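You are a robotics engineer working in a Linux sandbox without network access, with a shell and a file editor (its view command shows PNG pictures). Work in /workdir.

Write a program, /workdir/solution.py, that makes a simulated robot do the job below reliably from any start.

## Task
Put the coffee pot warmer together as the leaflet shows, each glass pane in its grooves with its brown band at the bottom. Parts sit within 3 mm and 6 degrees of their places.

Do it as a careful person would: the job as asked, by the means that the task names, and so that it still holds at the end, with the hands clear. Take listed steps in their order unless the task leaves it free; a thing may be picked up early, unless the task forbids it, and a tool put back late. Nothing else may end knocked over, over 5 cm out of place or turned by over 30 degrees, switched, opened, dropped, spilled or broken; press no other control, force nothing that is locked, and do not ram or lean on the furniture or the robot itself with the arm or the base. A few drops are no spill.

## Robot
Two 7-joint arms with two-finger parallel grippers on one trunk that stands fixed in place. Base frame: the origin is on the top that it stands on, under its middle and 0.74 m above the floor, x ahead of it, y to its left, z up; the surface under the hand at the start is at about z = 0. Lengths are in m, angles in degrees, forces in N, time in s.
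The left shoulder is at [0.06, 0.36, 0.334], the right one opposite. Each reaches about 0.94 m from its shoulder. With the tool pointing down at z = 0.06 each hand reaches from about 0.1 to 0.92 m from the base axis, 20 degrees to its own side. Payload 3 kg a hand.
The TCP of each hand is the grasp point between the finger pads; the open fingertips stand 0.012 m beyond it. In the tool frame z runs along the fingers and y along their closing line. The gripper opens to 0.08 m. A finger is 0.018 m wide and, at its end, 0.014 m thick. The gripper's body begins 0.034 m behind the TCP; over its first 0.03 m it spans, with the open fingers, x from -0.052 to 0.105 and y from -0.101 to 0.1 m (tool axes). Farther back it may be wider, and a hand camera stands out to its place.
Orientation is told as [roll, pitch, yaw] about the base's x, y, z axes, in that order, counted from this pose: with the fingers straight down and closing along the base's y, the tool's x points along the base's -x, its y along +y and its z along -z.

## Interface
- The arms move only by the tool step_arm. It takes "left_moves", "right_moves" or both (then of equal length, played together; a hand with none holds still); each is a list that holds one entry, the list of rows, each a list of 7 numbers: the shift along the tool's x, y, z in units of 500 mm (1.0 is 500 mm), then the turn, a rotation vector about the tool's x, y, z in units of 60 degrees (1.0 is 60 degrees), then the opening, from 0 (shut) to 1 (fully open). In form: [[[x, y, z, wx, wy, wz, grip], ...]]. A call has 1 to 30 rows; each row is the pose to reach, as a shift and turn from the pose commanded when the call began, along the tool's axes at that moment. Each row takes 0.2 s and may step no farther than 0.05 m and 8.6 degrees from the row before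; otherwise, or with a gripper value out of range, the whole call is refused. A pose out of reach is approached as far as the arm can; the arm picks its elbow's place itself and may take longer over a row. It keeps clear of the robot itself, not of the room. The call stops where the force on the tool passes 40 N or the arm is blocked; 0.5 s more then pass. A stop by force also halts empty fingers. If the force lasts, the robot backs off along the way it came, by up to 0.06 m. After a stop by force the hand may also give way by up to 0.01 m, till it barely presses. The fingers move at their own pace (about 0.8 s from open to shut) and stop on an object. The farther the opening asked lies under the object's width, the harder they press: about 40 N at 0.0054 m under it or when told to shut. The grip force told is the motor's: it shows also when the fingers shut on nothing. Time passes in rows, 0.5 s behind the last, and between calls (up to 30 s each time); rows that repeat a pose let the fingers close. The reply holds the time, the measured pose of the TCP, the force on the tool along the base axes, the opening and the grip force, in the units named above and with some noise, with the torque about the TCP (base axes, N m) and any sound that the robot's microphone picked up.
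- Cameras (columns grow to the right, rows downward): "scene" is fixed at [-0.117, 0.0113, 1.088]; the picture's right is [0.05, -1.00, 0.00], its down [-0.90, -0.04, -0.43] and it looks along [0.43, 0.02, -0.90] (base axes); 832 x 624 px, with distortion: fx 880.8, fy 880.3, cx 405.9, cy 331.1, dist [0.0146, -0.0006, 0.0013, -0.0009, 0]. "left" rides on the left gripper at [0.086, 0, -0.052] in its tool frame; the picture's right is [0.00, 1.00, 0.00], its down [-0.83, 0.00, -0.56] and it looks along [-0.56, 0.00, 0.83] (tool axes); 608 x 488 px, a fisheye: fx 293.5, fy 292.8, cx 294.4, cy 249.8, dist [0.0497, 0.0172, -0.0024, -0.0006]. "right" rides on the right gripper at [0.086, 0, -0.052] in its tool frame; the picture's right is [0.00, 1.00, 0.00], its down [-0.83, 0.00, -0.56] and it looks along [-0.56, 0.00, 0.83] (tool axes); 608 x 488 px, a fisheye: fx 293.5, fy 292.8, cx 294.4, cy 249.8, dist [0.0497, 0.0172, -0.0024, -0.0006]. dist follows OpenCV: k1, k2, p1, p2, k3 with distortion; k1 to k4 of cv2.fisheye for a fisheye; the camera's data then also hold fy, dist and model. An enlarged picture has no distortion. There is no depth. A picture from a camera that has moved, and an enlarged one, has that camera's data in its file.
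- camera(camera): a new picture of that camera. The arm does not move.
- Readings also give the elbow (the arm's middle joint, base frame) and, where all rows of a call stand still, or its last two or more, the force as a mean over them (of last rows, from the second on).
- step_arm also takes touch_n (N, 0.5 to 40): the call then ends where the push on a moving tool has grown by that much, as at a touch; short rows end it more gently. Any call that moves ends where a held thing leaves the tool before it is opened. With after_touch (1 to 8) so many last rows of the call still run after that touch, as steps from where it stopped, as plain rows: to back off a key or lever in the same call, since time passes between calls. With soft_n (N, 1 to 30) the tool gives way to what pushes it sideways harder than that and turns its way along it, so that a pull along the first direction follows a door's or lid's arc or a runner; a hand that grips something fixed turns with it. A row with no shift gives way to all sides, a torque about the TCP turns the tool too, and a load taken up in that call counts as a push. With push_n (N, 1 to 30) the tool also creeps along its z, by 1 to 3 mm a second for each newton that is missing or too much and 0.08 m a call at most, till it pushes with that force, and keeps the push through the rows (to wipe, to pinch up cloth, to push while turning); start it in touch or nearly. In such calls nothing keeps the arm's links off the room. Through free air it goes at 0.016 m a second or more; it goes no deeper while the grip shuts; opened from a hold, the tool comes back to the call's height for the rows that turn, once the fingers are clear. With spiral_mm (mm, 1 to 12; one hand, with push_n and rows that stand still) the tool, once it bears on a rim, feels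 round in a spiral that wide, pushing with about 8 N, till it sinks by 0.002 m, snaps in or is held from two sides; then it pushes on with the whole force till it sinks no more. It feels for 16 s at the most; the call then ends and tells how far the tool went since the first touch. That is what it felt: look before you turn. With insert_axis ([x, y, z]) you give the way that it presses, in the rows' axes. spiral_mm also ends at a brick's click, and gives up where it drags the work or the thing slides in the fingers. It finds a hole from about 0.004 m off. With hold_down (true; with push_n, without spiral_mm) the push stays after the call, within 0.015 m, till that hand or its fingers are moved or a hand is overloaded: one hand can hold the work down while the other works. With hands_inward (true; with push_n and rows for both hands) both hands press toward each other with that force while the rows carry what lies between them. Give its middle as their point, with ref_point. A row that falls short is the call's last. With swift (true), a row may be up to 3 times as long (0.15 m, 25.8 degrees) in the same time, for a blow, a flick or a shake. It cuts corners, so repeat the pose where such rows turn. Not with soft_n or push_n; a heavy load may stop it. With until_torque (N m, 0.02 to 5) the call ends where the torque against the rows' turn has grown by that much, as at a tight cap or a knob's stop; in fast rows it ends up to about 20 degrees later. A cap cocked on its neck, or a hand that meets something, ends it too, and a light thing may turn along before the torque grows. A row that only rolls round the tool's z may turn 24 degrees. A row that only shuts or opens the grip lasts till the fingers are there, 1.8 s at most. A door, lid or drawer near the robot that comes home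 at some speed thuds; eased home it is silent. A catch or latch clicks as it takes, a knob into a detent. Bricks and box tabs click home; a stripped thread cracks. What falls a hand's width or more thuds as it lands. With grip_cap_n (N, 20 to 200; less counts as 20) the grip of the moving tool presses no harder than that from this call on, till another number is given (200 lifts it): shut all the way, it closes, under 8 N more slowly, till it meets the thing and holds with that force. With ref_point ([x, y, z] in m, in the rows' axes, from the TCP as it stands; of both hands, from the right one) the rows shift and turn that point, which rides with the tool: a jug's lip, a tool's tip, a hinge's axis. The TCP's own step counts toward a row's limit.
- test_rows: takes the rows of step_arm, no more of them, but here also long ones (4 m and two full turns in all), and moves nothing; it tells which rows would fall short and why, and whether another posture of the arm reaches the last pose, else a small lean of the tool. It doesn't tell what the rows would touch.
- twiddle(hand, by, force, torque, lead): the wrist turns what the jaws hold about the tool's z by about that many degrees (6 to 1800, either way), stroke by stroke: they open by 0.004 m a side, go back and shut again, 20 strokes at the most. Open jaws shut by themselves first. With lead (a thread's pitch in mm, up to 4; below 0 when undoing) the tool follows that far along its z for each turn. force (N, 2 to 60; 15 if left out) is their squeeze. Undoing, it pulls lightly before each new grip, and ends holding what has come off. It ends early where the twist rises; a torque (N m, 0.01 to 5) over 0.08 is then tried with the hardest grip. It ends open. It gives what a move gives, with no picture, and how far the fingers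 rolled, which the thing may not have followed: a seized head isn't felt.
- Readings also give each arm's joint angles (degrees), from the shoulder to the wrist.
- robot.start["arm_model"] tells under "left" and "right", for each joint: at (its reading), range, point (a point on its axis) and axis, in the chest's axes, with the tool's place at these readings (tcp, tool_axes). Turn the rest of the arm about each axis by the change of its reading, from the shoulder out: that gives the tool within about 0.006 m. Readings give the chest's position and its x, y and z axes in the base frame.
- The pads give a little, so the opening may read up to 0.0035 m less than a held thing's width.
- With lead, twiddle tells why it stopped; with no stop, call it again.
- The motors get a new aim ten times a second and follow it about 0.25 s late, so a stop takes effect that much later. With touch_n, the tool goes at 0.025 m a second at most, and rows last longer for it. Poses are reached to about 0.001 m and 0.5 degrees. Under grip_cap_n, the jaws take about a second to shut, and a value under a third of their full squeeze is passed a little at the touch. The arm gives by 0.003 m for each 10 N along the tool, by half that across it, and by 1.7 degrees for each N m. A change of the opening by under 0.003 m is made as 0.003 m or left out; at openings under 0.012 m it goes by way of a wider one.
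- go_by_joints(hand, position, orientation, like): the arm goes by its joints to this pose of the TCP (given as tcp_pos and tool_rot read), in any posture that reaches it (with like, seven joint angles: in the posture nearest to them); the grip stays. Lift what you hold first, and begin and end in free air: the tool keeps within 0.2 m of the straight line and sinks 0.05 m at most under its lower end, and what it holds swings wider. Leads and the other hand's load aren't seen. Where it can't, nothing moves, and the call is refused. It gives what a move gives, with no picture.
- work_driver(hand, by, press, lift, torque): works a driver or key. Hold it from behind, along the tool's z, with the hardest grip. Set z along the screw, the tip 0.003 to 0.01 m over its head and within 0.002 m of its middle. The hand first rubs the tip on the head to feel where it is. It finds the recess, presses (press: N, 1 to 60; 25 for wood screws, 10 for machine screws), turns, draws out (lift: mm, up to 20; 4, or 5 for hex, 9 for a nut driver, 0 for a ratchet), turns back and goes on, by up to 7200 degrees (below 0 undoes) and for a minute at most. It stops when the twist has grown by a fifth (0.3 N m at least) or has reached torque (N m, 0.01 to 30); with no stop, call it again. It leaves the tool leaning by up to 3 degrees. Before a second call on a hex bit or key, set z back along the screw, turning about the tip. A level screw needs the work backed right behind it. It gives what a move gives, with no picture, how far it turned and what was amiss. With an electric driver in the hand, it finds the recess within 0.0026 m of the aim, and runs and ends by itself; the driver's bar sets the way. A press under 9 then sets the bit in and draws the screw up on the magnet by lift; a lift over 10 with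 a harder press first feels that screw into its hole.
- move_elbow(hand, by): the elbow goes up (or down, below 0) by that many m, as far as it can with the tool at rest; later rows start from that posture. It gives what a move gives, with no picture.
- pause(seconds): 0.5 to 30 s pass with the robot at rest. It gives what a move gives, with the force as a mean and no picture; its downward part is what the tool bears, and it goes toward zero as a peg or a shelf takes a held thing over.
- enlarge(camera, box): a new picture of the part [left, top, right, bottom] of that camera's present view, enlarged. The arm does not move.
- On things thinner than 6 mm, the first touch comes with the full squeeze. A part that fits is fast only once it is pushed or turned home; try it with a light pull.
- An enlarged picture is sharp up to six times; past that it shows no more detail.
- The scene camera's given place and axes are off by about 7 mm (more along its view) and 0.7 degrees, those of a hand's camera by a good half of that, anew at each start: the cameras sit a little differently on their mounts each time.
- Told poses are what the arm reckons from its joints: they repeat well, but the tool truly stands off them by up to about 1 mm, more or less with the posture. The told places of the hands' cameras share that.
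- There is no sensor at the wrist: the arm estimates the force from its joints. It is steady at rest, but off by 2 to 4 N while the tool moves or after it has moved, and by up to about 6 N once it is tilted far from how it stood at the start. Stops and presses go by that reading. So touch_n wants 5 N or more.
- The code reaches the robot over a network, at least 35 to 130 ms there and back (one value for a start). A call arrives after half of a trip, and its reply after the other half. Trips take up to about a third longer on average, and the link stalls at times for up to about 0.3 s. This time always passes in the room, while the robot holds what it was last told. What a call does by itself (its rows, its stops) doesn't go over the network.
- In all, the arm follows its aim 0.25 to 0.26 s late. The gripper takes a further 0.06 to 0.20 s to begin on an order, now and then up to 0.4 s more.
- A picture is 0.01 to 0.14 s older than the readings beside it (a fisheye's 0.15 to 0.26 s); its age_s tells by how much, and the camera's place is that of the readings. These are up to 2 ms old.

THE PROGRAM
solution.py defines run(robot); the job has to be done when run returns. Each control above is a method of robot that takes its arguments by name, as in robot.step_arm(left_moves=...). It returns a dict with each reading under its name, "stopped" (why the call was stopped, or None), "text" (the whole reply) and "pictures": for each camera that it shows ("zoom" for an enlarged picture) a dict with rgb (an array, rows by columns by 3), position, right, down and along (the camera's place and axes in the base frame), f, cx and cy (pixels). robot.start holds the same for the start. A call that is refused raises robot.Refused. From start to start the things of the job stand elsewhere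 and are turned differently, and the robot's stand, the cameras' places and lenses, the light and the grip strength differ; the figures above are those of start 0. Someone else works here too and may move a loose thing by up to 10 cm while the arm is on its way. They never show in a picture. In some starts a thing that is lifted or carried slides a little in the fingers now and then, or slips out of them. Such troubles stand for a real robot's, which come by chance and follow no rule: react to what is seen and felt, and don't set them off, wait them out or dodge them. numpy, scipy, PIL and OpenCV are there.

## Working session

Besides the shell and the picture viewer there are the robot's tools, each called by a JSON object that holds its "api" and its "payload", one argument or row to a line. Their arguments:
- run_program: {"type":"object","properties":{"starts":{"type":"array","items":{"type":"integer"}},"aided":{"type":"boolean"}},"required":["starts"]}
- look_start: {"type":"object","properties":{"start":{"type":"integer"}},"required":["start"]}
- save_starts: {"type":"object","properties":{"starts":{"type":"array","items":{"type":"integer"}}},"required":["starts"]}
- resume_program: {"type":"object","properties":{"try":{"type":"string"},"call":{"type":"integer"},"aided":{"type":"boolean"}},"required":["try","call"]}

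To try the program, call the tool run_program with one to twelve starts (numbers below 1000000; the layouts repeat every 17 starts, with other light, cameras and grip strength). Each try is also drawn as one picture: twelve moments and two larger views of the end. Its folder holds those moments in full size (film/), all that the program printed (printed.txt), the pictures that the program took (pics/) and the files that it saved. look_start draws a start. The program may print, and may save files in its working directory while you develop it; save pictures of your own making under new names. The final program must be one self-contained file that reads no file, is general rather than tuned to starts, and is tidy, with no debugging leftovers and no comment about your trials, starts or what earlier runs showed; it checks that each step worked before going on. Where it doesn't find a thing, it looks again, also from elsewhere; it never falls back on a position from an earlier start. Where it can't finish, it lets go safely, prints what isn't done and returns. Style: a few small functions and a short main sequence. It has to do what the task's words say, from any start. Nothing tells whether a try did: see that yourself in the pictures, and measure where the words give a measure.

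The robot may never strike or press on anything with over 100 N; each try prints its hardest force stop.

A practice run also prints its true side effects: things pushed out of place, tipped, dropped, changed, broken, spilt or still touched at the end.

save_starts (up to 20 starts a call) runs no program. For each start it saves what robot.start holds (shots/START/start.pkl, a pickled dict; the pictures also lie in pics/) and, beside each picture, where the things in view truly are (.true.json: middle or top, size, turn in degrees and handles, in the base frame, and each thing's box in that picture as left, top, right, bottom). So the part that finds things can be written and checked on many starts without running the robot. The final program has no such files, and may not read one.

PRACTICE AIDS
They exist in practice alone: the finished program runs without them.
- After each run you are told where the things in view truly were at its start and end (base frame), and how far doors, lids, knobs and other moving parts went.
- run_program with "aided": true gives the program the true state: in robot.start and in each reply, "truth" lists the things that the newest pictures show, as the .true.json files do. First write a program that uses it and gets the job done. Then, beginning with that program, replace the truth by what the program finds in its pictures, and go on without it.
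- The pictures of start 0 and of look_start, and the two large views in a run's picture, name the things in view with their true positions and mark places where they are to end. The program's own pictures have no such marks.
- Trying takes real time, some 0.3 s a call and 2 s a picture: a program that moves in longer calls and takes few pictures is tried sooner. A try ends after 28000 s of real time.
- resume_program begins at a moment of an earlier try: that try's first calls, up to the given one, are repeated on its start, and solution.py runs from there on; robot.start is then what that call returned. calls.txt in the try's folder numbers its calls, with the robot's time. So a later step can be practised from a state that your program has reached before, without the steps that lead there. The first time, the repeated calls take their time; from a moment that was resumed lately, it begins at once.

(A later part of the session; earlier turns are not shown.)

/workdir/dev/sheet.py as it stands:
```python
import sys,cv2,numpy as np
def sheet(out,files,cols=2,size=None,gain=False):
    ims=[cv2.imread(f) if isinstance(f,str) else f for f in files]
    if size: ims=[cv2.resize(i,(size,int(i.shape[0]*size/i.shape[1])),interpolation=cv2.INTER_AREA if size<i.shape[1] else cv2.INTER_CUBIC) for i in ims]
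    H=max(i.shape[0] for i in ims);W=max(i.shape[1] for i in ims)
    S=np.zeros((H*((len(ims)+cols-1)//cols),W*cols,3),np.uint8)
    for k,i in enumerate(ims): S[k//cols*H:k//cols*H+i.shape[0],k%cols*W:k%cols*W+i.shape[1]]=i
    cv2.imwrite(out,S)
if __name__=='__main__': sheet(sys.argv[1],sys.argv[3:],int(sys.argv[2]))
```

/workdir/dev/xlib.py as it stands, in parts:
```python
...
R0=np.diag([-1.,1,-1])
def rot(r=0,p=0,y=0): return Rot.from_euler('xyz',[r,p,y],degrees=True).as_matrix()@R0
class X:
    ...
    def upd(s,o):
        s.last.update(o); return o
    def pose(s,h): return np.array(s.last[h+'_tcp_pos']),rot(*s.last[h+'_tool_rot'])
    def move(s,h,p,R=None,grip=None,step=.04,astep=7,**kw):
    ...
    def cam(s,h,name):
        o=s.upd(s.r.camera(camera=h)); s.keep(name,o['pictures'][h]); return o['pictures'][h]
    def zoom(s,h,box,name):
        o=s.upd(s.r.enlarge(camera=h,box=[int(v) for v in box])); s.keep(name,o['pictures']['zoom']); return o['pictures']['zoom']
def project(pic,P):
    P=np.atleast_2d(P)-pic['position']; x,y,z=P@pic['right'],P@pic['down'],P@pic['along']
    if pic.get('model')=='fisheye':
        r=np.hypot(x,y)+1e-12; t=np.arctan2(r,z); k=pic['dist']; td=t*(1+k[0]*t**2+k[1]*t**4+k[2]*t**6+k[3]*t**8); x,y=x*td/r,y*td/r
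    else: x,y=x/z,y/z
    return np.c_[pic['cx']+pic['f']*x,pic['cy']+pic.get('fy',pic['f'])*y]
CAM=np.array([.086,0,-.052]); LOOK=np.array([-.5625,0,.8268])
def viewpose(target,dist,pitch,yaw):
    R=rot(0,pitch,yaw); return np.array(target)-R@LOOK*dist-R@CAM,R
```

View /workdir/tmp/a.png

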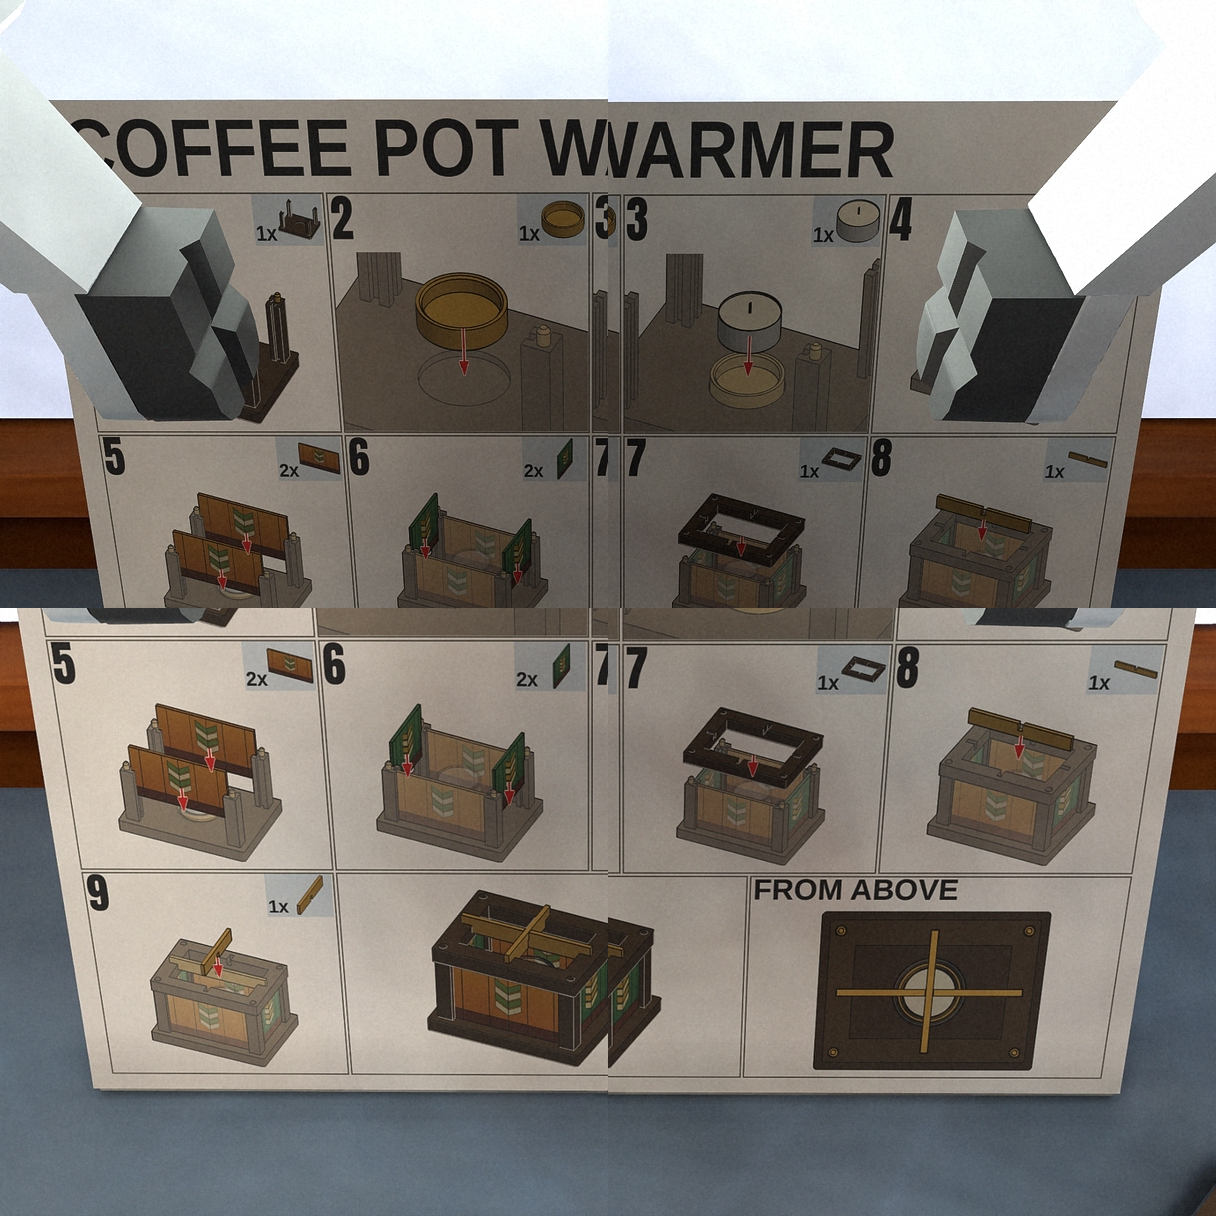

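View /workdir/tmp/b.png

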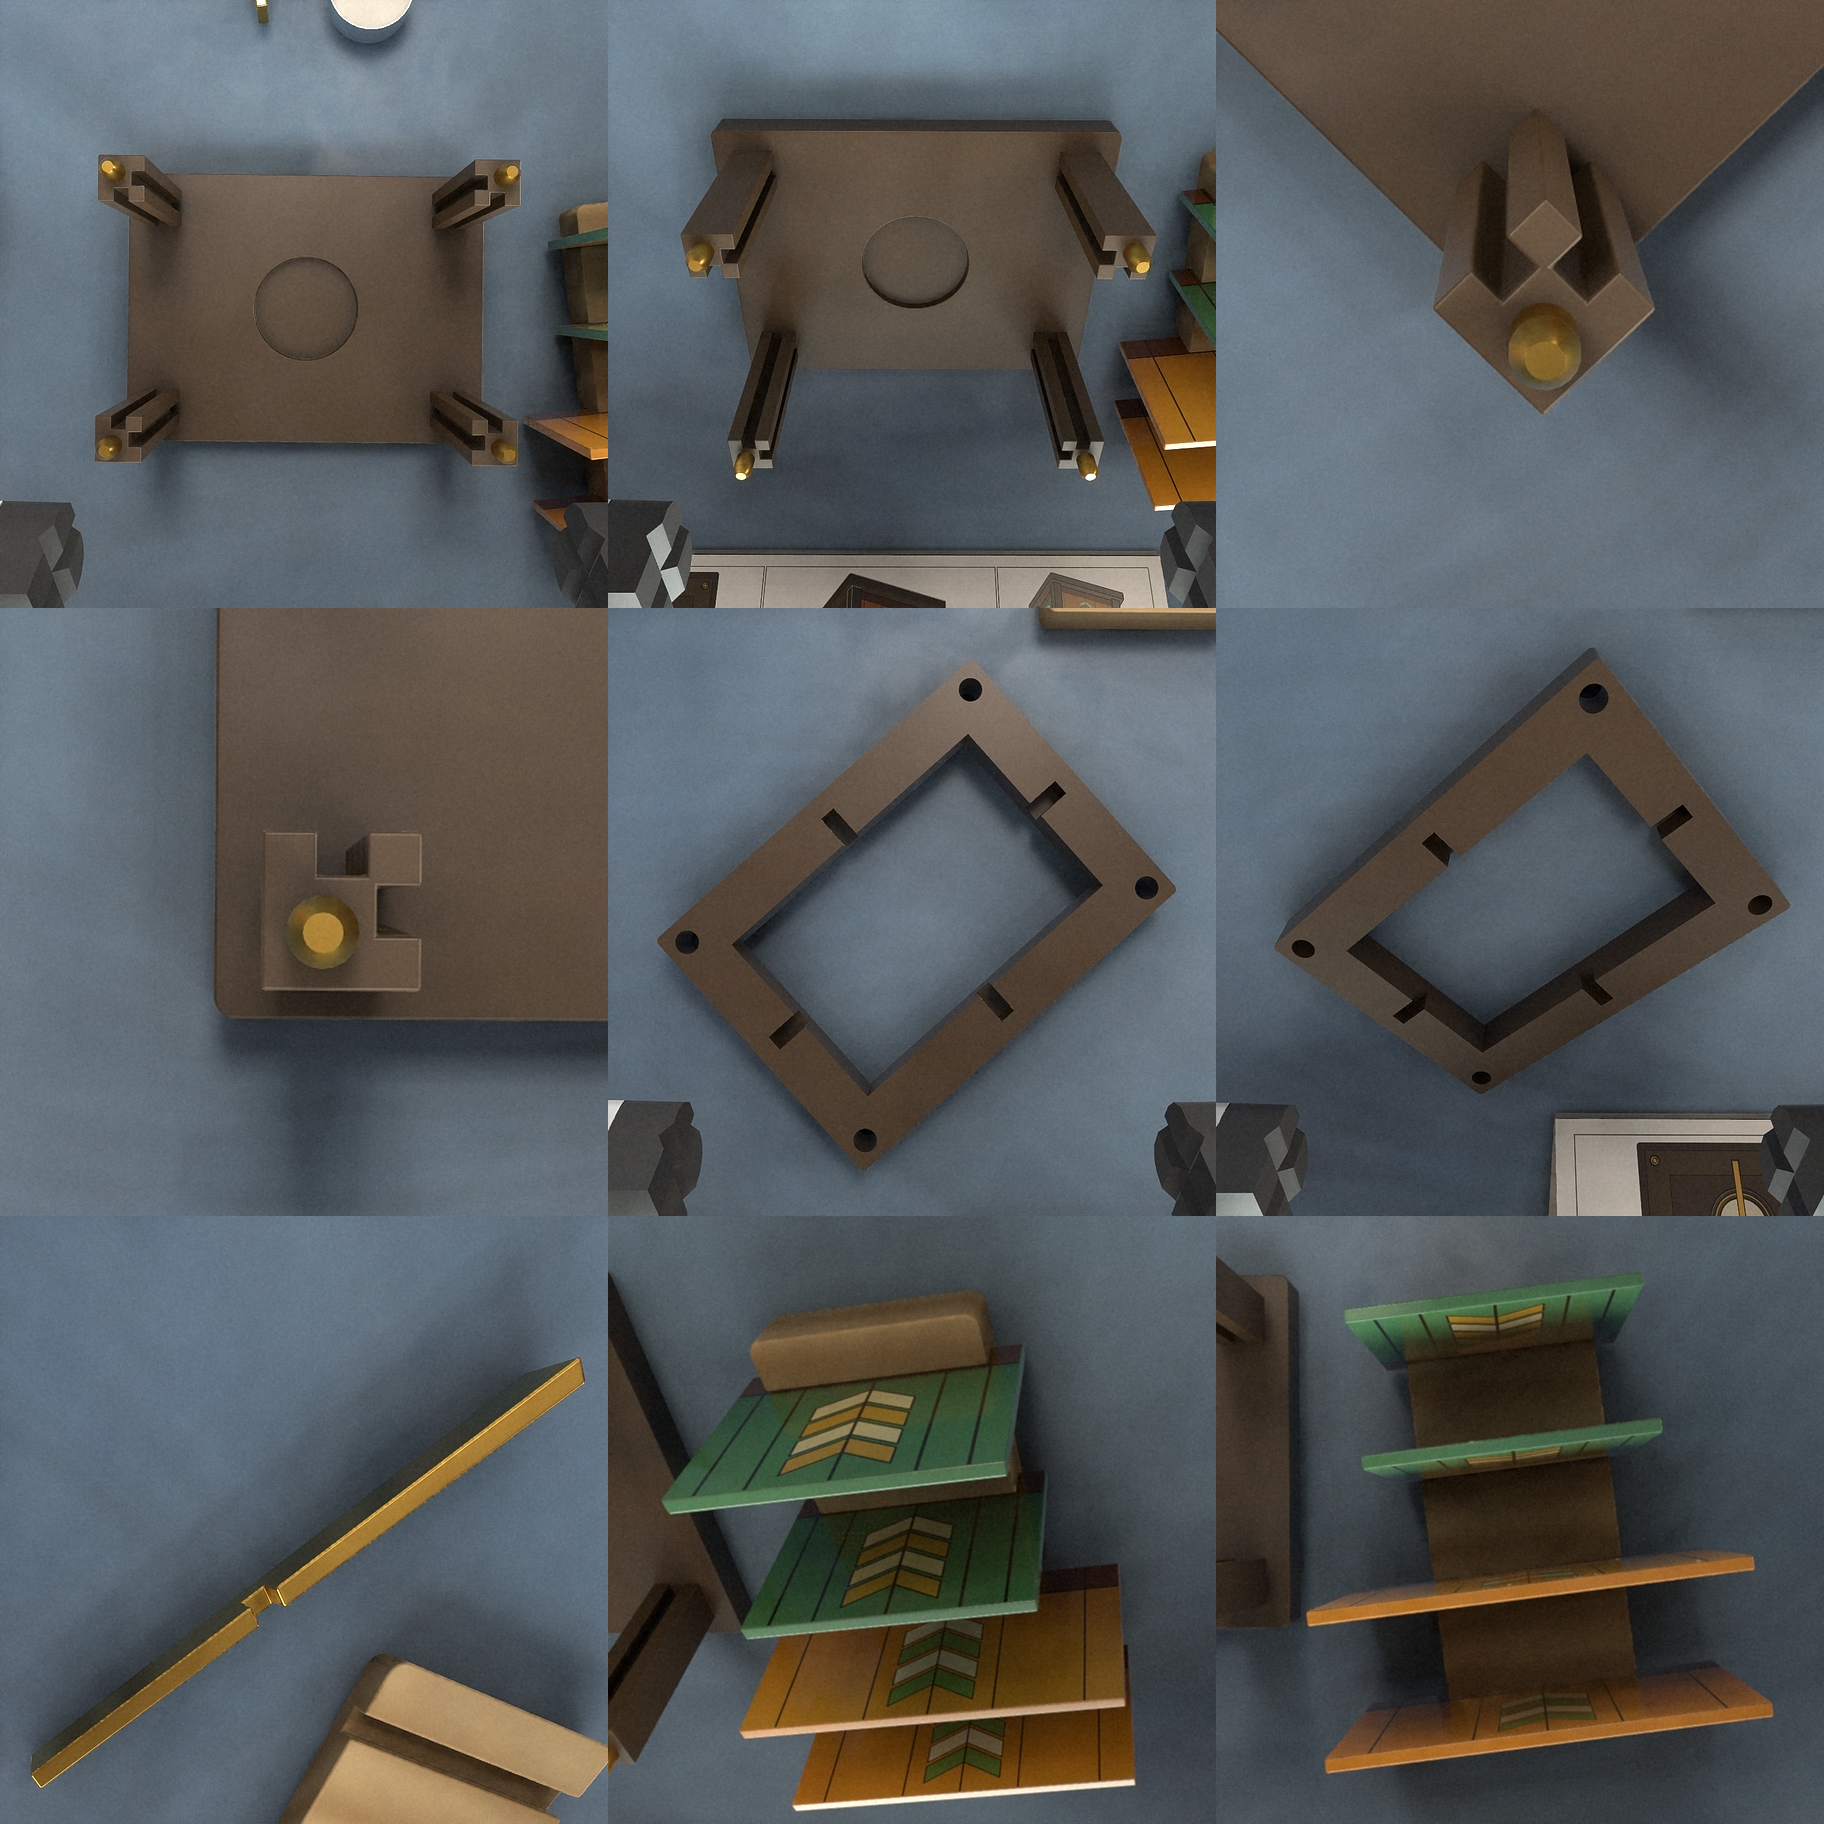

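```bash
cd /workdir/runs/002_start0; python3 -c "
import pickle
for n in ['longbar','panes','chimney','cup','tealight']:
    d=pickle.load(open(n+'.pkl','rb'))['last']
    print(n,{k:v for k,v in d.items() if k not in('truth','arm_model') and ('joint' in k or not k.startswith(('left','right','chest')))})
"; cat pics/003_zoom.json
```

```text
longbar {'stopped': None, 'text': 'taken', 'time': 18.0, 'left_joint angles': [-5.9, -9.2, 0.1, 133.9, 0.0, 55.3, -5.8], 'right_joint angles': [-44.1, -65.0, 78.2, 173.9, 77.5, 65.8, -56.5], "right joints allow a turn about the tool's z of": [20.0, -150.0], 'taken': '', '3.16 times; it has an f, cx and cy of its own': '', '2.86 times; it has an f, cx and cy of its own': '', '3.17 times; it has an f, cx and cy of its own': '', '2.87 times; it has an f, cx and cy of its own': '', '2.14 times; it has an f, cx and cy of its own': '', '5.82 times; it has an f, cx and cy of its own': '', '2.07 times; it has an f, cx and cy of its own': ''}
panes {'stopped': None, 'text': 'taken', 'time': 23.0, 'left_joint angles': [-12.6, -98.7, 81.1, 173.8, 83.2, 87.4, -6.2], 'right_joint angles': [-46.0, -71.1, 50.2, 159.4, 46.9, 85.0, -30.0], "right joints allow a turn about the tool's z of": [0.0, -270.0], 'taken': '', '3.16 times; it has an f, cx and cy of its own': '', '2.86 times; it has an f, cx and cy of its own': '', '3.17 times; it has an f, cx and cy of its own': '', '2.87 times; it has an f, cx and cy of its own': '', '2.14 times; it has an f, cx and cy of its own': '', '5.82 times; it has an f, cx and cy of its own': '', '2.07 times; it has an f, cx and cy of its own': '', '2.23 times; it has an f, cx and cy of its own': '', "left joints allow a turn about the tool's z of": [200.0, -120.0]}
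chimney {'stopped': None, 'text': 'taken', 'time': 28.4, 'left_joint angles': [-36.6, -81.3, 80.2, 174.0, 73.1, 86.5, -84.9], 'right_joint angles': [-45.9, -71.1, 50.2, 159.4, 46.9, 84.9, -30.0], "right joints allow a turn about the tool's z of": [0.0, -270.0], 'taken': '', '3.16 times; it has an f, cx and cy of its own': '', '2.86 times; it has an f, cx and cy of its own': '', '3.17 times; it has an f, cx and cy of its own': '', '2.87 times; it has an f, cx and cy of its own': '', '2.14 times; it has an f, cx and cy of its own': '', '5.82 times; it has an f, cx and cy of its own': '', '2.07 times; it has an f, cx and cy of its own': '', '2.23 times; it has an f, cx and cy of its own': '', "left joints allow a turn about the tool's z of": [120.0, 0.0], '2.50 times; it has an f, cx and cy of its own': '', '2.74 times; it has an f, cx and cy of its own': ''}
cup {'stopped': None, 'text': 'taken', 'time': 29.4, 'left_joint angles': [-36.7, -81.2, 80.2, 173.9, 73.0, 86.5, -84.8], 'right_joint angles': [-45.9, -71.1, 50.2, 159.4, 46.9, 84.9, -30.0], "right joints allow a turn about the tool's z of": [0.0, -270.0], 'taken': '', '3.16 times; it has an f, cx and cy of its own': '', '2.86 times; it has an f, cx and cy of its own': '', '3.17 times; it has an f, cx and cy of its own': '', '2.87 times; it has an f, cx and cy of its own': '', '2.14 times; it has an f, cx and cy of its own': '', '5.82 times; it has an f, cx and cy of its own': '', '2.07 times; it has an f, cx and cy of its own': '', '2.23 times; it has an f, cx and cy of its own': '', "left joints allow a turn about the tool's z of": [120.0, 0.0], '2.50 times; it has an f, cx and cy of its own': '', '2.74 times; it has an f, cx and cy of its own': '', '3.86 times; it has an f, cx and cy of its own': ''}
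tealight {'stopped': None, 'text': 'taken', 'time': 30.4, 'left_joint angles': [-36.7, -81.2, 80.2, 173.9, 73.0, 86.5, -84.8], 'right_joint angles': [-45.9, -71.1, 50.2, 159.4, 46.9, 84.9, -30.0], "right joints allow a turn about the tool's z of": [0.0, -270.0], 'taken': '', '3.16 times; it has an f, cx and cy of its own': '', '2.86 times; it has an f, cx and cy of its own': '', '3.17 times; it has an f, cx and cy of its own': '', '2.87 times; it has an f, cx and cy of its own': '', '2.14 times; it has an f, cx and cy of its own': '', '5.82 times; it has an f, cx and cy of its own': '', '2.07 times; it has an f, cx and cy of its own': '', '2.23 times; it has an f, cx and cy of its own': '', "left joints allow a turn about the tool's z of": [120.0, 0.0], '2.50 times; it has an f, cx and cy of its own': '', '2.74 times; it has an f, cx and cy of its own': '', '3.86 times; it has an f, cx and cy of its own': '', '3.23 times; it has an f, cx and cy of its own': ''}
{"position": [0.3253, -0.0759, 0.3349], "right": [0.0026, 1.0, 0.0015], "down": [0.7178, -0.0029, 0.6964], "along": [0.6964, -0.0008, -0.7177], "f": 926.4, "cx": 590.0, "cy": 293.9, "age_s": 0.217}
```

View /workdir/runs/002_start0/film.png

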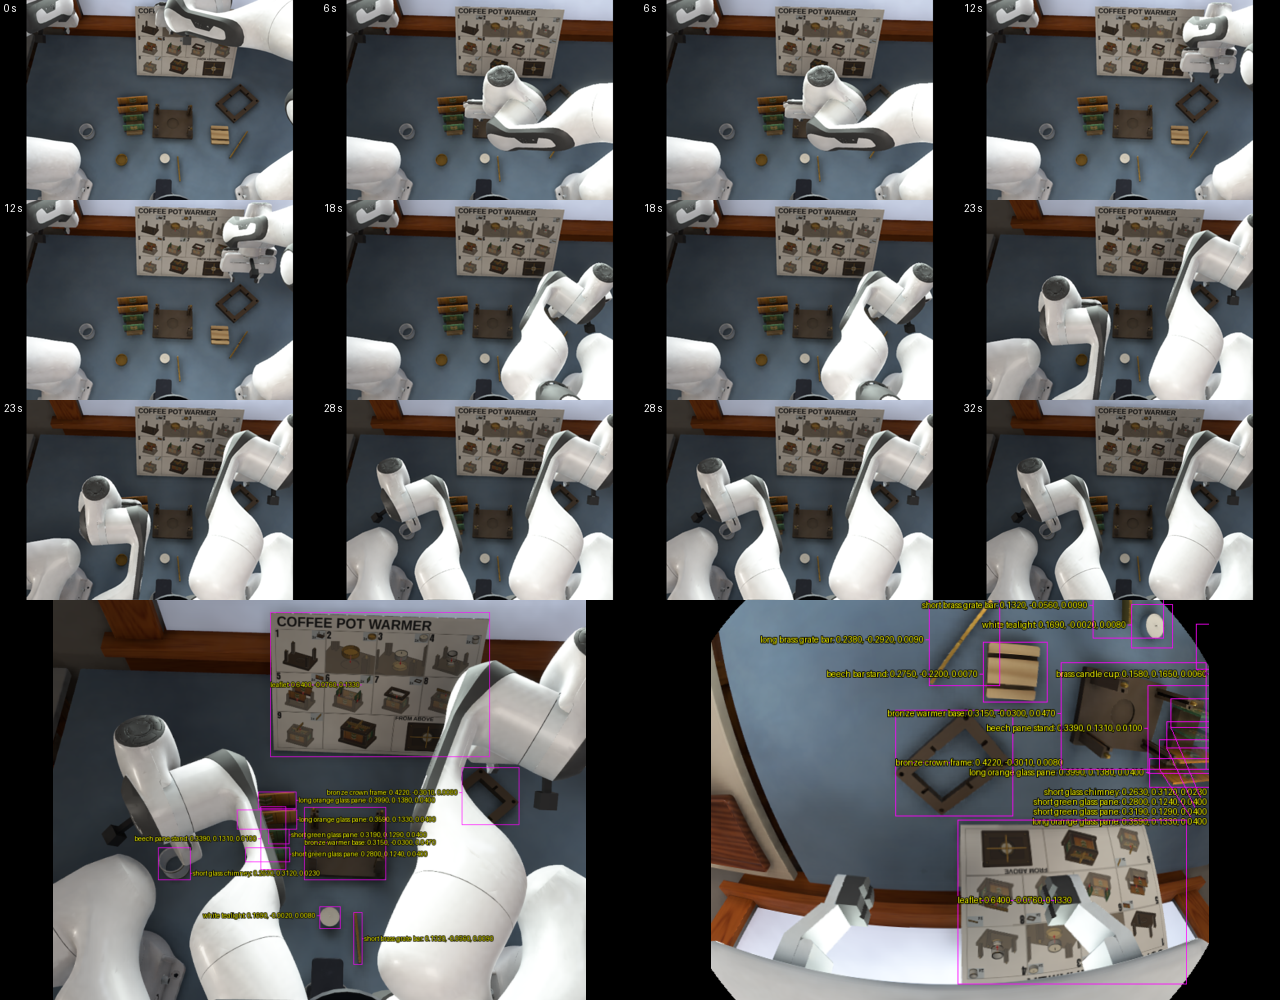

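```bash
cd /workdir; cat >> dev/xlib.py <<'E'
def fk(model,q):
    q=np.atleast_2d(q); n=len(q); R=np.tile(np.eye(3),(n,1,1)); t=np.zeros((n,3)); pts=[];axs=[]
    for j in range(7):
        a=np.array(model['axis'][j]);p=np.array(model['point'][j])+[0,0,.334]
        pts.append(R@p+t);axs.append(R@a)
        Q=Rot.from_rotvec(np.outer(q[:,j]-model['at'][j],a),degrees=True).as_matrix()
        t=t+np.einsum('nij,nj->ni',R,p-Q@p);R=R@Q
    return R@(np.array(model['tcp'])+[0,0,.334])+t,R@np.array(model['tool_axes']).T,np.stack(pts,1),np.stack(axs,1)
def ik(model,p,R):
    p=np.atleast_2d(p);R=R.reshape(-1,3,3);n=len(p)
    sh=np.array(model['point'][0]);az=np.degrees(np.arctan2(p[:,1]-sh[1],p[:,0]-sh[0]))
    q=np.tile([0,10,0,125,0,45,0.],(n,1));q[:,0]=az*model['axis'][0][2]
    lo,hi=np.array(model['range']).T;free=[0,1,3,4,5,6]
    for it in range(25):
        P,Q,pts,axs=fk(model,q)
        e=np.c_[p-P,.3*Rot.from_matrix(R@Q.transpose(0,2,1)).as_rotvec()]
        J=np.concatenate([np.cross(axs,P[:,None]-pts),.3*axs],2)[:,free]
        d=np.linalg.solve(J@J.transpose(0,2,1)+1e-4*np.eye(6),J@e[...,None])[...,0]
        q[:,free]+=np.clip(np.degrees(d),-30,30)
    q[:,6]=(q[:,6]+225)%360-225
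    return q,np.where(np.linalg.norm(e,axis=1)<1e-3,np.minimum(q-lo,hi-q).min(1),-99)
def rpy(R): return Rot.from_matrix(R@R0).as_euler('xyz',degrees=True)
def go(x,h,p,R):
    q,m=ik(x.r.start['arm_model'][h],np.array(p),R)
    if m[0]<1: print('unreachable',h,np.round(p,3),rpy(R).round(),q.round(),m); return None
    try: o=x.upd(x.r.go_by_joints(hand=h,position=[float(v) for v in p],orientation=rpy(R).tolist(),like=q[0].tolist()))
    except x.r.Refused as e: print('refused',h,p,rpy(R).round(),e); return None
    return o
def box_for(pic,c,half):
    d=np.array(c)-pic['position']; dist=np.linalg.norm(d); u,v=project(pic,c)[0]; r=half/dist*293
    return [max(u-r,0),max(v-r,0),min(u+r,608),min(v+r,488)]
E
cat dev/xlib.py > solution.py; cat >> solution.py <<'E'
def run(robot):
    x=X(robot)
    T={t['name']:t for t in robot.start['truth']}
    pics={h:robot.start['pictures'][h] for h in('left','right')}
    def now(h):
        p,R=x.pose(h); d=dict(pics[h]); d['position']=p+R@CAM; d['right']=R[:,1]; d['along']=R@LOOK; d['down']=np.cross(d['along'],d['right']); return d
    def look(h,name,c,d,pitch,yaw,half):
        p,R=viewpose(c,d,pitch,yaw); t=time.time(); o=go(x,h,p,R)
        if o is None: return
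        print(name,p.round(4),o['stopped'],o[h+'_tcp_pos'],o[h+'_tool_rot'],o['time'],o[h+'_joint angles'],round(time.time()-t,1))
        t=time.time(); x.zoom(h,box_for(now(h),c,half),name); print('   pic',round(time.time()-t,1))
    print(robot.test_rows(right_moves=[[[.3,0,0,0,0,0,1],[.7,-.5,.3,0,0,0,1],[.3,0,.3,0,0,2,1],[.85,.1,.5,0,0,0,1],[.85,.1,.5,0,0,-3,1]]]))
    o=go(x,'left',[.3,.65,.35],rot(0,0,50)); print(o['text'])
    c=np.array(T['bronze warmer base']['centre'])
    for h in('right','left'):
        s=1 if h=='right' else -1
        x.move(h,x.pose(h)[0],grip=1.)
        for k,(d,pi,ya) in enumerate([(.27,34,0),(.27,34,90*s),(.27,10,45*s),(.27,0,90*s),(.27,10,135*s),(.27,10,180),(.27,10,-90*s),(.4,34,45*s),(.2,30,90*s)]):
            look(h,f'base_{h}{k}',c,d,pi,ya,.115)
        go(x,h,[.4,-.1*s,.3],rot(0,0,45*s))
        for g in(1.,.5,.15,0.):
            x.move(h,x.pose(h)[0],grip=g); x.upd(robot.pause(seconds=1)); x.zoom(h,[140,270,450,450],f'fing_{h}{int(g*100)}'); print(x.last[h+'_gripper_width'])
        x.move(h,x.pose(h)[0],grip=1.)
        if h=='right':
            for k,(pi,ya) in enumerate([(34,40),(5,40),(5,-50),(10,130)]): look(h,f'frame{k}',T['bronze crown frame']['centre'],.24,pi,ya,.1)
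            for k,(pi,ya) in enumerate([(34,60),(-10,90)]): look(h,f'chimney{k}',T['short glass chimney']['centre'],.2,pi,ya,.045)
            for k,(pi,ya) in enumerate([(34,90),(0,90)]): look(h,f'cup{k}',T['brass candle cup']['centre'],.17,pi,ya,.035)
            for k,(pi,ya) in enumerate([(34,90),(0,150)]): look(h,f'tealight{k}',T['white tealight']['centre'],.17,pi,ya,.035)
            for k,(pi,ya) in enumerate([(34,90),(-5,7),(0,97),(0,187)]): look(h,f'panes{k}',np.array(T['beech pane stand']['centre'])+[0,0,.03],.28,pi,ya,.11)
            look(h,'pole0',[.02,0,.08],.35,0,180,.15);look(h,'pole1',[.02,0,.08],.35,0,120,.15)
            look(h,'arm0',[.06,.36,.08],.4,0,130,.2)
            look(h,'leaf4',[.68,-.23,.2],.2,-20,0,.07)
            go(x,h,[.3,-.65,.35],rot(0,0,-50))
        else:
            for k,(pi,ya) in enumerate([(34,-90),(-10,-84)]): look(h,f'shortbar{k}',T['short brass grate bar']['centre'],.2,pi,ya,.06)
            for k,(pi,ya) in enumerate([(34,-90),(-10,-125)]): look(h,f'longbar{k}',T['long brass grate bar']['centre'],.2,pi,ya,.08)
            for k,(pi,ya) in enumerate([(34,-90),(-10,-90)]): look(h,f'barstand{k}',T['beech bar stand']['centre'],.2,pi,ya,.06)
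            go(x,h,[.3,.1,.2],rot(0,0,0))
    go(x,'right',[.3,-.25,.25],rot(0,-45,90)) or go(x,'right',[.3,-.2,.25],rot(0,-45,90))
    x.cam('right','hand0'); x.zoom('right',box_for(now('right'),[.3,.1,.27],.17),'hand0z')
    go(x,'left',[.3,.1,.2],rot(0,0,-90)); x.zoom('right',box_for(now('right'),[.3,.1,.27],.17),'hand1z')
    go(x,'left',[.3,.1,.2],rot(0,0,90)); x.zoom('right',box_for(now('right'),[.3,.1,.27],.17),'hand2z')
E
```

```text
(no output)
```

{"api": "run_program", "payload": {
  "starts": [0],
  "aided": true
}}

```text
start 0: the program crashed; ended at 122 s after 108 calls; force stops 0; side effects: none; picture: runs/003_start0/film.png
truly, at the start (base frame, m): brass candle cup middle [0.158, 0.165, 0.006], turned -113.0 degrees; white tealight middle [0.169, -0.002, 0.008], turned 174.0 degrees; short glass chimney middle [0.263, 0.312, 0.023], turned -156.0 degrees; short green glass pane middle [0.28, 0.124, 0.04], turned -83.0 degrees; short green glass pane middle [0.319, 0.129, 0.04], turned -83.0 degrees; long orange glass pane middle [0.359, 0.133, 0.04], turned -83.0 degrees; long orange glass pane middle [0.399, 0.138, 0.04], turned -83.0 degrees; bronze crown frame middle [0.422, -0.301, 0.008], turned -48.0 degrees; long brass grate bar middle [0.238, -0.292, 0.009], turned -35.0 degrees; short brass grate bar middle [0.132, -0.056, 0.009], turned -174.0 degrees; leaflet middle [0.64, -0.076, 0.133], turned -90.0 degrees; bronze warmer base middle [0.315, -0.03, 0.047], turned -90.0 degrees; beech pane stand middle [0.339, 0.131, 0.01], turned -83.0 degrees; beech bar stand middle [0.275, -0.22, 0.007], turned -90.0 degrees
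truly, at the end (base frame, m): brass candle cup middle [0.158, 0.165, 0.006], turned -113.0 degrees; white tealight middle [0.169, -0.002, 0.008], turned 174.0 degrees; short glass chimney middle [0.263, 0.312, 0.023], turned -156.0 degrees; short green glass pane middle [0.28, 0.124, 0.04], turned -83.0 degrees; short green glass pane middle [0.319, 0.129, 0.04], turned -83.0 degrees; long orange glass pane middle [0.359, 0.133, 0.04], turned -83.0 degrees; long orange glass pane middle [0.399, 0.138, 0.04], turned -83.0 degrees; bronze crown frame middle [0.422, -0.301, 0.008], turned -48.0 degrees; long brass grate bar middle [0.238, -0.292, 0.009], turned -35.0 degrees; short brass grate bar middle [0.132, -0.056, 0.009], turned -174.0 degrees; beech pane stand middle [0.339, 0.131, 0.01], turned -83.0 degrees; bronze warmer base middle [0.315, -0.03, 0.047], turned -90.0 degrees; beech bar stand middle [0.275, -0.22, 0.007], turned -90.0 degrees; leaflet middle [0.64, -0.076, 0.133], turned -90.0 degrees
-0.03    0.2271] None [0.35, -0.0301, 0.2266] [0.2, 10.0, -180.0] 92.6 [56.8, -3.9, -1.9, 142.0, -13.7, 36.7, -114.5] 1.3
   pic 1.6
unreachable left [ 0.315 -0.065  0.227] [-0. 10. 90.] [[  58.   -3.    0.  142.   10.   33. -219.]] [-10.46500623]
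base_left7 [ 0.3437 -0.0587  0.3558] None [0.3439, -0.0586, 0.3557] [-0.1, 33.8, -45.2] 96.5 [55.8, 13.8, -2.4, 94.9, 5.4, 104.8, 7.9] 2.5
   pic 2.2
base_left8 [ 0.315  -0.0637  0.1584] None [0.3147, -0.0635, 0.1585] [-0.1, 30.2, -90.2] 98.2 [61.8, 20.0, 1.8, 116.8, -14.3, 71.4, -18.5] 1.2
   pic 1.6
0.08
0.04
0.012
0.0
refused left [ 0.132      -0.09742061  0.11779831] [  0.  34. -90.] it found no way there; nothing moved
shortbar1 [ 0.1272 -0.0105  0.116 ] None [0.1274, -0.0101, 0.1157] [0.2, -9.9, -84.0] 114.8 [74.0, -1.9, 6.9, 166.4, 5.6, 5.7, -8.7] 1.7
   pic 2.4
unreachable left [ 0.238 -0.333  0.118] [  0.  34. -90.] [[ 78.  71.   0.  31.  -6. 112. -12.]] [-99.]
longbar1 [ 0.2643 -0.2545  0.116 ] None [0.2644, -0.2539, 0.1162] [-0.1, -9.8, -125.0] 117.3 [68.5, 31.4, 2.2, 109.7, 12.5, 33.9, -64.8] 1.9
   pic 1.7
refused left [ 0.275      -0.26142061  0.11579831] [  0.  34. -90.] it found no way there; nothing moved
barstand1 [ 0.275  -0.1742  0.114 ] None [0.2755, -0.1742, 0.1141] [0.2, -10.2, -89.7] 119.2 [66.6, 21.8, 1.5, 128.5, 8.6, 20.4, -29.6] 1.2
   pic 1.6
unreachable right [ 0.3  -0.25  0.25] [  0. -45.  90.] [[  -2.  -50.    0.  178.   51.   65. -120.]] [-4.18099066]
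unreachable right [ 0.3  -0.2   0.25] [  0. -45.  90.] [[  14.  -49.    0.  179.   58.   55. -114.]] [-4.72896047]
Traceback (most recent call last):
  File "solution.py", line 107, in run
    x.cam('right','hand0'); x.zoom('right',box_for(now('right'),[.3,.1,.27],.17),'hand0z')
                            ~~~~~~^^^^^^^^^^^^^^^^^^^^^^^^^^^^^^^^^^^^^^^^^^^^^^^^^^^^^^^^
  File "solution.py", line 27, in zoom
    o=s.upd(s.r.enlarge(camera=h,box=[int(v) for v in box])); s.keep(name,o['pictures']['zoom']); return o['pictures']['zoom']
            ~~~~~~~~~~~^^^^^^^^^^^^^^^^^^^^^^^^^^^^^^^^^^^^
Refused: 673 is not a number from 0 to 608
```

```bash
cd /workdir; cut -c1-900 $(ls -d runs/* | tail -1)/printed.txt | grep -v '   pic' | cut -c1-1200; grep '   pic' $(ls -d runs/* | tail -1)/printed.txt | tr '\n' ' '
```

```text
{'stopped': None, 'text': 'right hand would fall short: row 2, 3, 4, 5 (row 2: joint 2, 4 at its end (1 is at the shoulder); short by 0.117 m and 0.0 degrees; another posture of the arm reaches the last pose)', 'right hand would fall short': 'row 2, 3, 4, 5 (row 2: joint 2, 4 at its end (1 is at the shoulder); short by 0.117 m and 0.0 degrees; another posture of the arm reaches the last pose)', 'truth': [{'name': 'brass candle cup', 'centre': [0.158, 0.165, 0.006], 'size': [0.046, 0.046, 0.012], 'yaw': -113.0, 'tilt': 0, 'foot_top_z': [0.0, 0.013]}, {'name': 'white tealight', 'centre': [0.169, -0.002, 0.008], 'size': [0.038, 0.038, 0.016], 'yaw': 174.0, 'tilt': 0, 'foot_top_z': [0.0, 0.017]}, {'name': 'short glass chimney', 'centre': [0.263, 0.312, 0.023], 'size': [0.053, 0.053, 0.046], 'yaw': -156.0, 'tilt': 0, 'foot_top_z': [0.0, 0.046]}, {'name': 'short green glass pane', 'centre': [0
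time: 2.1
left_tcp_pos: [0.2995, 0.65, 0.3499]
left_tool_rot: [-0.4, 0.0, 50.2]
left_contact_force: [1.1, -1.9, 0.0]
left_torque: [0.17, 0.05, 0.23]
left_gripper_width: 0.08
left_grasp_force: 0.1
left_joint angles: [-50.8, -31.4, 0.2, 146.7, 0.5, 64.7, -0.6]
left_elbow: [0.001, 0.2869, 0.6471]
right_tcp_pos: [0.5289, -0.0543, 0.3287]
right_tool_rot: [0.0, 0.0, 0.0]
right_contact_force: [0.4, -0.2, -0.1]
right_torque: [0.04, 0.06, 0.02]
right_gripper_width: 0.08
right_grasp_force: 0.1
right_joint angles: [28.6, 2.3, 4.6, 116.2, -0.2, 61.5, 33.3]
right_elbow: [0.14, -0.3089, 0.6459]
chest position: [-0.0001, 0.0, 0.334]
chest axes: [[1.0, 0.0002, 0.0], [-0.0002, 1.0, 0.0], [0.0, 0.0, 1.0]]
base_right0 [ 0.3561 -0.03    0.2258] None [0.3556, -0.0303, 0.2253] [0.2, 33.9, 0.1] 4.3 [38.2, 5.5, 1.4, 127.3, 21.5, 75.5, 28.8] 0.7
base_right1 [0.315  0.0111 0.2258] None [0.315, 0.0109, 0.2254] [0.1, 34.0, 90.2] 6.3 [59.7, 9.0, 2.3, 122.1, -15.8, 80.1, -21.0] 1.1
base_right2 [ 0.2902 -0.0548  0.2271] None [0.2904, -0.0551, 0.2268] [0.2, 10.1, 44.9] 8.0 [53.7, -14.2, -1.4, 149.4, 1.4, 54.8, 6.6] 0.9
base_right3 [ 0.315  -0.0959  0.2182] None [0.3152, -0.0955, 0.2177] [0.0, 0.2, 90.2] 10.1 [46.1, -20.9, 0.0, 159.5, -0.2, 41.5, -44.0] 1.1
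base_right4 [ 0.3398 -0.0548  0.2271] None [0.3395, -0.055, 0.2268] [0.2, 10.1, 135.2] 11.8 [49.7, -13.0, 0.7, 150.2, -14.1, 44.8, -74.6] 0.8
base_right5 [ 0.3501 -0.03    0.2271] None [0.3501, -0.0301, 0.2268] [0.0, 10.0, -180.0] 13.7 [50.3, -11.6, -0.3, 150.9, -13.6, 35.1, -119.2] 1.0
unreachable right [0.315 0.005 0.227] [  0.  10. -90.] [[  54.  -11.    0.  151.   11.   33. -225.]] [-15.64305228]
base_right7 [ 0.3437 -0.0013  0.3558] None [0.3435, -0.0008, 0.3556] [0.1, 34.1, 45.1] 17.6 [45.0, 5.5, 5.4, 106.0, 2.7, 102.4, 5.3] 2.0
base_right8 [0.315  0.0037 0.1584] None [0.3154, 0.0037, 0.1583] [0.2, 30.4, 90.3] 19.3 [60.2, 12.7, 0.2, 128.1, -15.7, 67.0, -20.1] 1.0
0.08
0.04
0.012
0.0
frame0 [ 0.4536 -0.2745  0.1568] None [0.4542, -0.2745, 0.1565] [0.4, 34.1, 40.0] 35.4 [17.6, 10.1, -0.2, 132.4, -12.8, 70.0, -14.6] 1.0
frame1 [ 0.3944 -0.3242  0.1581] None [0.3943, -0.3241, 0.1585] [0.1, 4.7, 39.8] 37.2 [7.7, -15.0, -1.1, 164.7, -5.0, 34.4, -29.0] 1.0
frame2 [ 0.3988 -0.2734  0.1581] None [0.3985, -0.2735, 0.1581] [0.0, 4.8, -50.1] 40.1 [11.9, -13.3, 1.8, 163.5, 8.9, 32.3, 56.1] 1.5
frame3 [ 0.4367 -0.3185  0.1607] None [0.4362, -0.3186, 0.1604] [0.0, 9.8, 130.0] 44.8 [9.1, -10.8, -2.9, 162.6, -21.5, 24.2, -104.4] 2.5
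unreachable right [0.284 0.348 0.132] [ 0. 34. 60.] [[ 71.  74.   0.  35.   4. 118.   8.]] [-99.]
chimney1 [0.263  0.2662 0.13  ] None [0.2638, 0.2657, 0.1299] [0.2, -9.9, 90.0] 48.4 [72.2, 30.3, -0.5, 110.3, 7.1, 30.2, -24.1] 2.0
refused right [0.158      0.2065404  0.08479848] [-0. 34. 90.] it found no way there; nothing moved
cup1 [0.158  0.1554 0.0946] None [0.158, 0.1547, 0.095] [-0.1, 0.1, 90.0] 50.2 [78.5, 19.8, 0.7, 132.5, -0.7, 27.8, -10.3] 1.0
tealight0 [0.169  0.0395 0.0868] None [0.1688, 0.0398, 0.0869] [0.2, 33.8, 90.3] 52.7 [78.7, 21.0, -1.2, 129.1, -7.3, 63.2, -7.5] 1.4
tealight1 [ 0.1773 -0.0068  0.0966] None [0.1772, -0.0063, 0.0966] [-0.2, 0.0, 149.9] 55.3 [68.6, 2.0, 3.0, 161.1, -0.3, 16.7, -78.0] 1.5
panes0 [0.339  0.1721 0.2288] None [0.3392, 0.1719, 0.2288] [-0.1, 34.1, 89.9] 58.5 [65.9, 35.4, 1.2, 81.1, -13.4, 95.4, -20.3] 1.9
panes1 [0.2528 0.1204 0.2126] None [0.2523, 0.1203, 0.2121] [-0.1, -5.0, 6.8] 61.4 [72.6, 3.6, -3.5, 134.1, -6.6, 40.2, 67.3] 1.6
panes2 [0.3477 0.06   0.2195] None [0.347, 0.0598, 0.2191] [-0.2, -0.2, 96.9] 64.9 [60.1, 2.2, -4.4, 134.1, 0.2, 43.3, -41.4] 1.8
panes3 [0.41   0.1397 0.2195] None [0.4098, 0.14, 0.2195] [0.2, -0.1, -173.0] 68.0 [50.7, 17.9, 4.6, 112.0, -1.9, 50.4, -130.8] 1.8
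pole0 [ 0.1309 -0.      0.3174] None [0.1307, 0.0003, 0.317] [0.1, 0.1, -179.7] 70.3 [78.2, -31.3, 0.7, 151.6, 0.3, 59.8, -101.7] 1.3
pole1 [ 0.0754 -0.096   0.3174] None [0.0752, -0.096, 0.3173] [-0.2, 0.0, 119.8] 72.8 [85.4, -55.3, 1.3, 165.9, 1.0, 69.3, -34.0] 1.4
refused right [0.14934748 0.25351982 0.35872   ] [  0.   0. 130.] it found no way there; nothing moved
leaf4 [ 0.6163 -0.23    0.2975] None [0.6162, -0.2304, 0.2969] [0.2, -20.0, 0.0] 75.8 [17.4, -1.3, -3.8, 132.2, -9.1, 29.9, 20.6] 2.4
base_left0 [ 0.3561 -0.03    0.2258] None [0.3561, -0.0302, 0.2258] [0.1, 34.2, -0.1] 82.9 [41.8, 11.9, 2.6, 118.8, 23.2, 76.4, 33.3] 3.0
base_left1 [ 0.315  -0.0711  0.2258] None [0.3149, -0.0709, 0.2258] [0.3, 33.9, -90.0] 85.1 [62.9, 17.2, 2.1, 110.1, -14.5, 84.2, -19.4] 1.2
base_left2 [ 0.2902 -0.0052  0.2271] None [0.2903, -0.0049, 0.2271] [-0.3, 10.0, -44.9] 86.9 [57.8, -6.1, -0.9, 140.8, 2.8, 55.1, 10.4] 1.1
base_left3 [0.315  0.0359 0.2182] None [0.315, 0.0356, 0.2185] [-0.2, 0.0, -90.1] 89.0 [53.8, -12.8, -2.1, 151.6, -0.5, 41.3, -37.9] 1.3
base_left4 [ 0.3398 -0.0052  0.2271] None [0.3395, -0.0054, 0.2265] [-0.1, 9.9, -135.3] 90.7 [55.9, -5.1, -0.8, 141.4, -13.6, 46.3, -70.5] 1.0
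base_left5 [ 0.3501 -0.03    0.2271] None [0.35, -0.0301, 0.2266] [0.2, 10.0, -180.0] 92.6 [56.8, -3.9, -1.9, 142.0, -13.7, 36.7, -114.5] 1.3
unreachable left [ 0.315 -0.065  0.227] [-0. 10. 90.] [[  58.   -3.    0.  142.   10.   33. -219.]] [-10.46500623]
base_left7 [ 0.3437 -0.0587  0.3558] None [0.3439, -0.0586, 0.3557] [-0.1, 33.8, -45.2] 96.5 [55.8, 13.8, -2.4, 94.9, 5.4, 104.8, 7.9] 2.5
base_left8 [ 0.315  -0.0637  0.1584] None [0.3147, -0.0635, 0.1585] [-0.1, 30.2, -90.2] 98.2 [61.8, 20.0, 1.8, 116.8, -14.3, 71.4, -18.5] 1.2
0.08
0.04
0.012
0.0
refused left [ 0.132      -0.09742061  0.11779831] [  0.  34. -90.] it found no way there; nothing moved
shortbar1 [ 0.1272 -0.0105  0.116 ] None [0.1274, -0.0101, 0.1157] [0.2, -9.9, -84.0] 114.8 [74.0, -1.9, 6.9, 166.4, 5.6, 5.7, -8.7] 1.7
unreachable left [ 0.238 -0.333  0.118] [  0.  34. -90.] [[ 78.  71.   0.  31.  -6. 112. -12.]] [-99.]
longbar1 [ 0.2643 -0.2545  0.116 ] None [0.2644, -0.2539, 0.1162] [-0.1, -9.8, -125.0] 117.3 [68.5, 31.4, 2.2, 109.7, 12.5, 33.9, -64.8] 1.9
refused left [ 0.275      -0.26142061  0.11579831] [  0.  34. -90.] it found no way there; nothing moved
barstand1 [ 0.275  -0.1742  0.114 ] None [0.2755, -0.1742, 0.1141] [0.2, -10.2, -89.7] 119.2 [66.6, 21.8, 1.5, 128.5, 8.6, 20.4, -29.6] 1.2
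unreachable right [ 0.3  -0.25  0.25] [  0. -45.  90.] [[  -2.  -50.    0.  178.   51.   65. -120.]] [-4.18099066]
unreachable right [ 0.3  -0.2   0.25] [  0. -45.  90.] [[  14.  -49.    0.  179.   58.   55. -114.]] [-4.72896047]
Traceback (most recent call last):
  File "solution.py", line 107, in run
    x.cam('right','hand0'); x.zoom('right',box_for(now('right'),[.3,.1,.27],.17),'hand0z')
                            ~~~~~~^^^^^^^^^^^^^^^^^^^^^^^^^^^^^^^^^^^^^^^^^^^^^^^^^^^^^^^^
  File "solution.py", line 27, in zoom
    o=s.upd(s.r.enlarge(camera=h,box=[int(v) for v in box])); s.keep(name,o['pictures']['zoom']); return o['pictures']['zoom']
            ~~~~~~~~~~~^^^^^^^^^^^^^^^^^^^^^^^^^^^^^^^^^^^^
Refused: 673 is not a number from 0 to 608
   pic 1.6    pic 1.8    pic 1.4    pic 1.4    pic 1.9    pic 1.5    pic 2.1    pic 1.5    pic 2.0    pic 1.4    pic 1.4    pic 1.9    pic 1.5    pic 1.8    pic 1.3    pic 2.0    pic 1.4    pic 2.0    pic 1.4    pic 2.1    pic 1.5    pic 1.5    pic 1.3    pic 1.5    pic 1.9    pic 1.5    pic 1.5    pic 2.0    pic 1.6    pic 2.2    pic 1.6    pic 2.4    pic 1.7    pic 1.6 
```

```bash
cd /workdir/runs/003_start0; python3 -c "
import sys;sys.path.append('../../dev')
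from sheet import *
sheet('../../tmp/a.png',[f+'.png' for f in 'chimney1 cup1 tealight0 tealight1 shortbar1 longbar1 barstand1 panes2 panes0 pole0 pole1 leaf4'.split()],4,456)
sheet('../../tmp/b.png',[f+'.png' for f in 'fing_right100 fing_right15 fing_right0 fing_left100 fing_left50 fing_left15'.split()],3,500)
"
```

```text
(no output)
```

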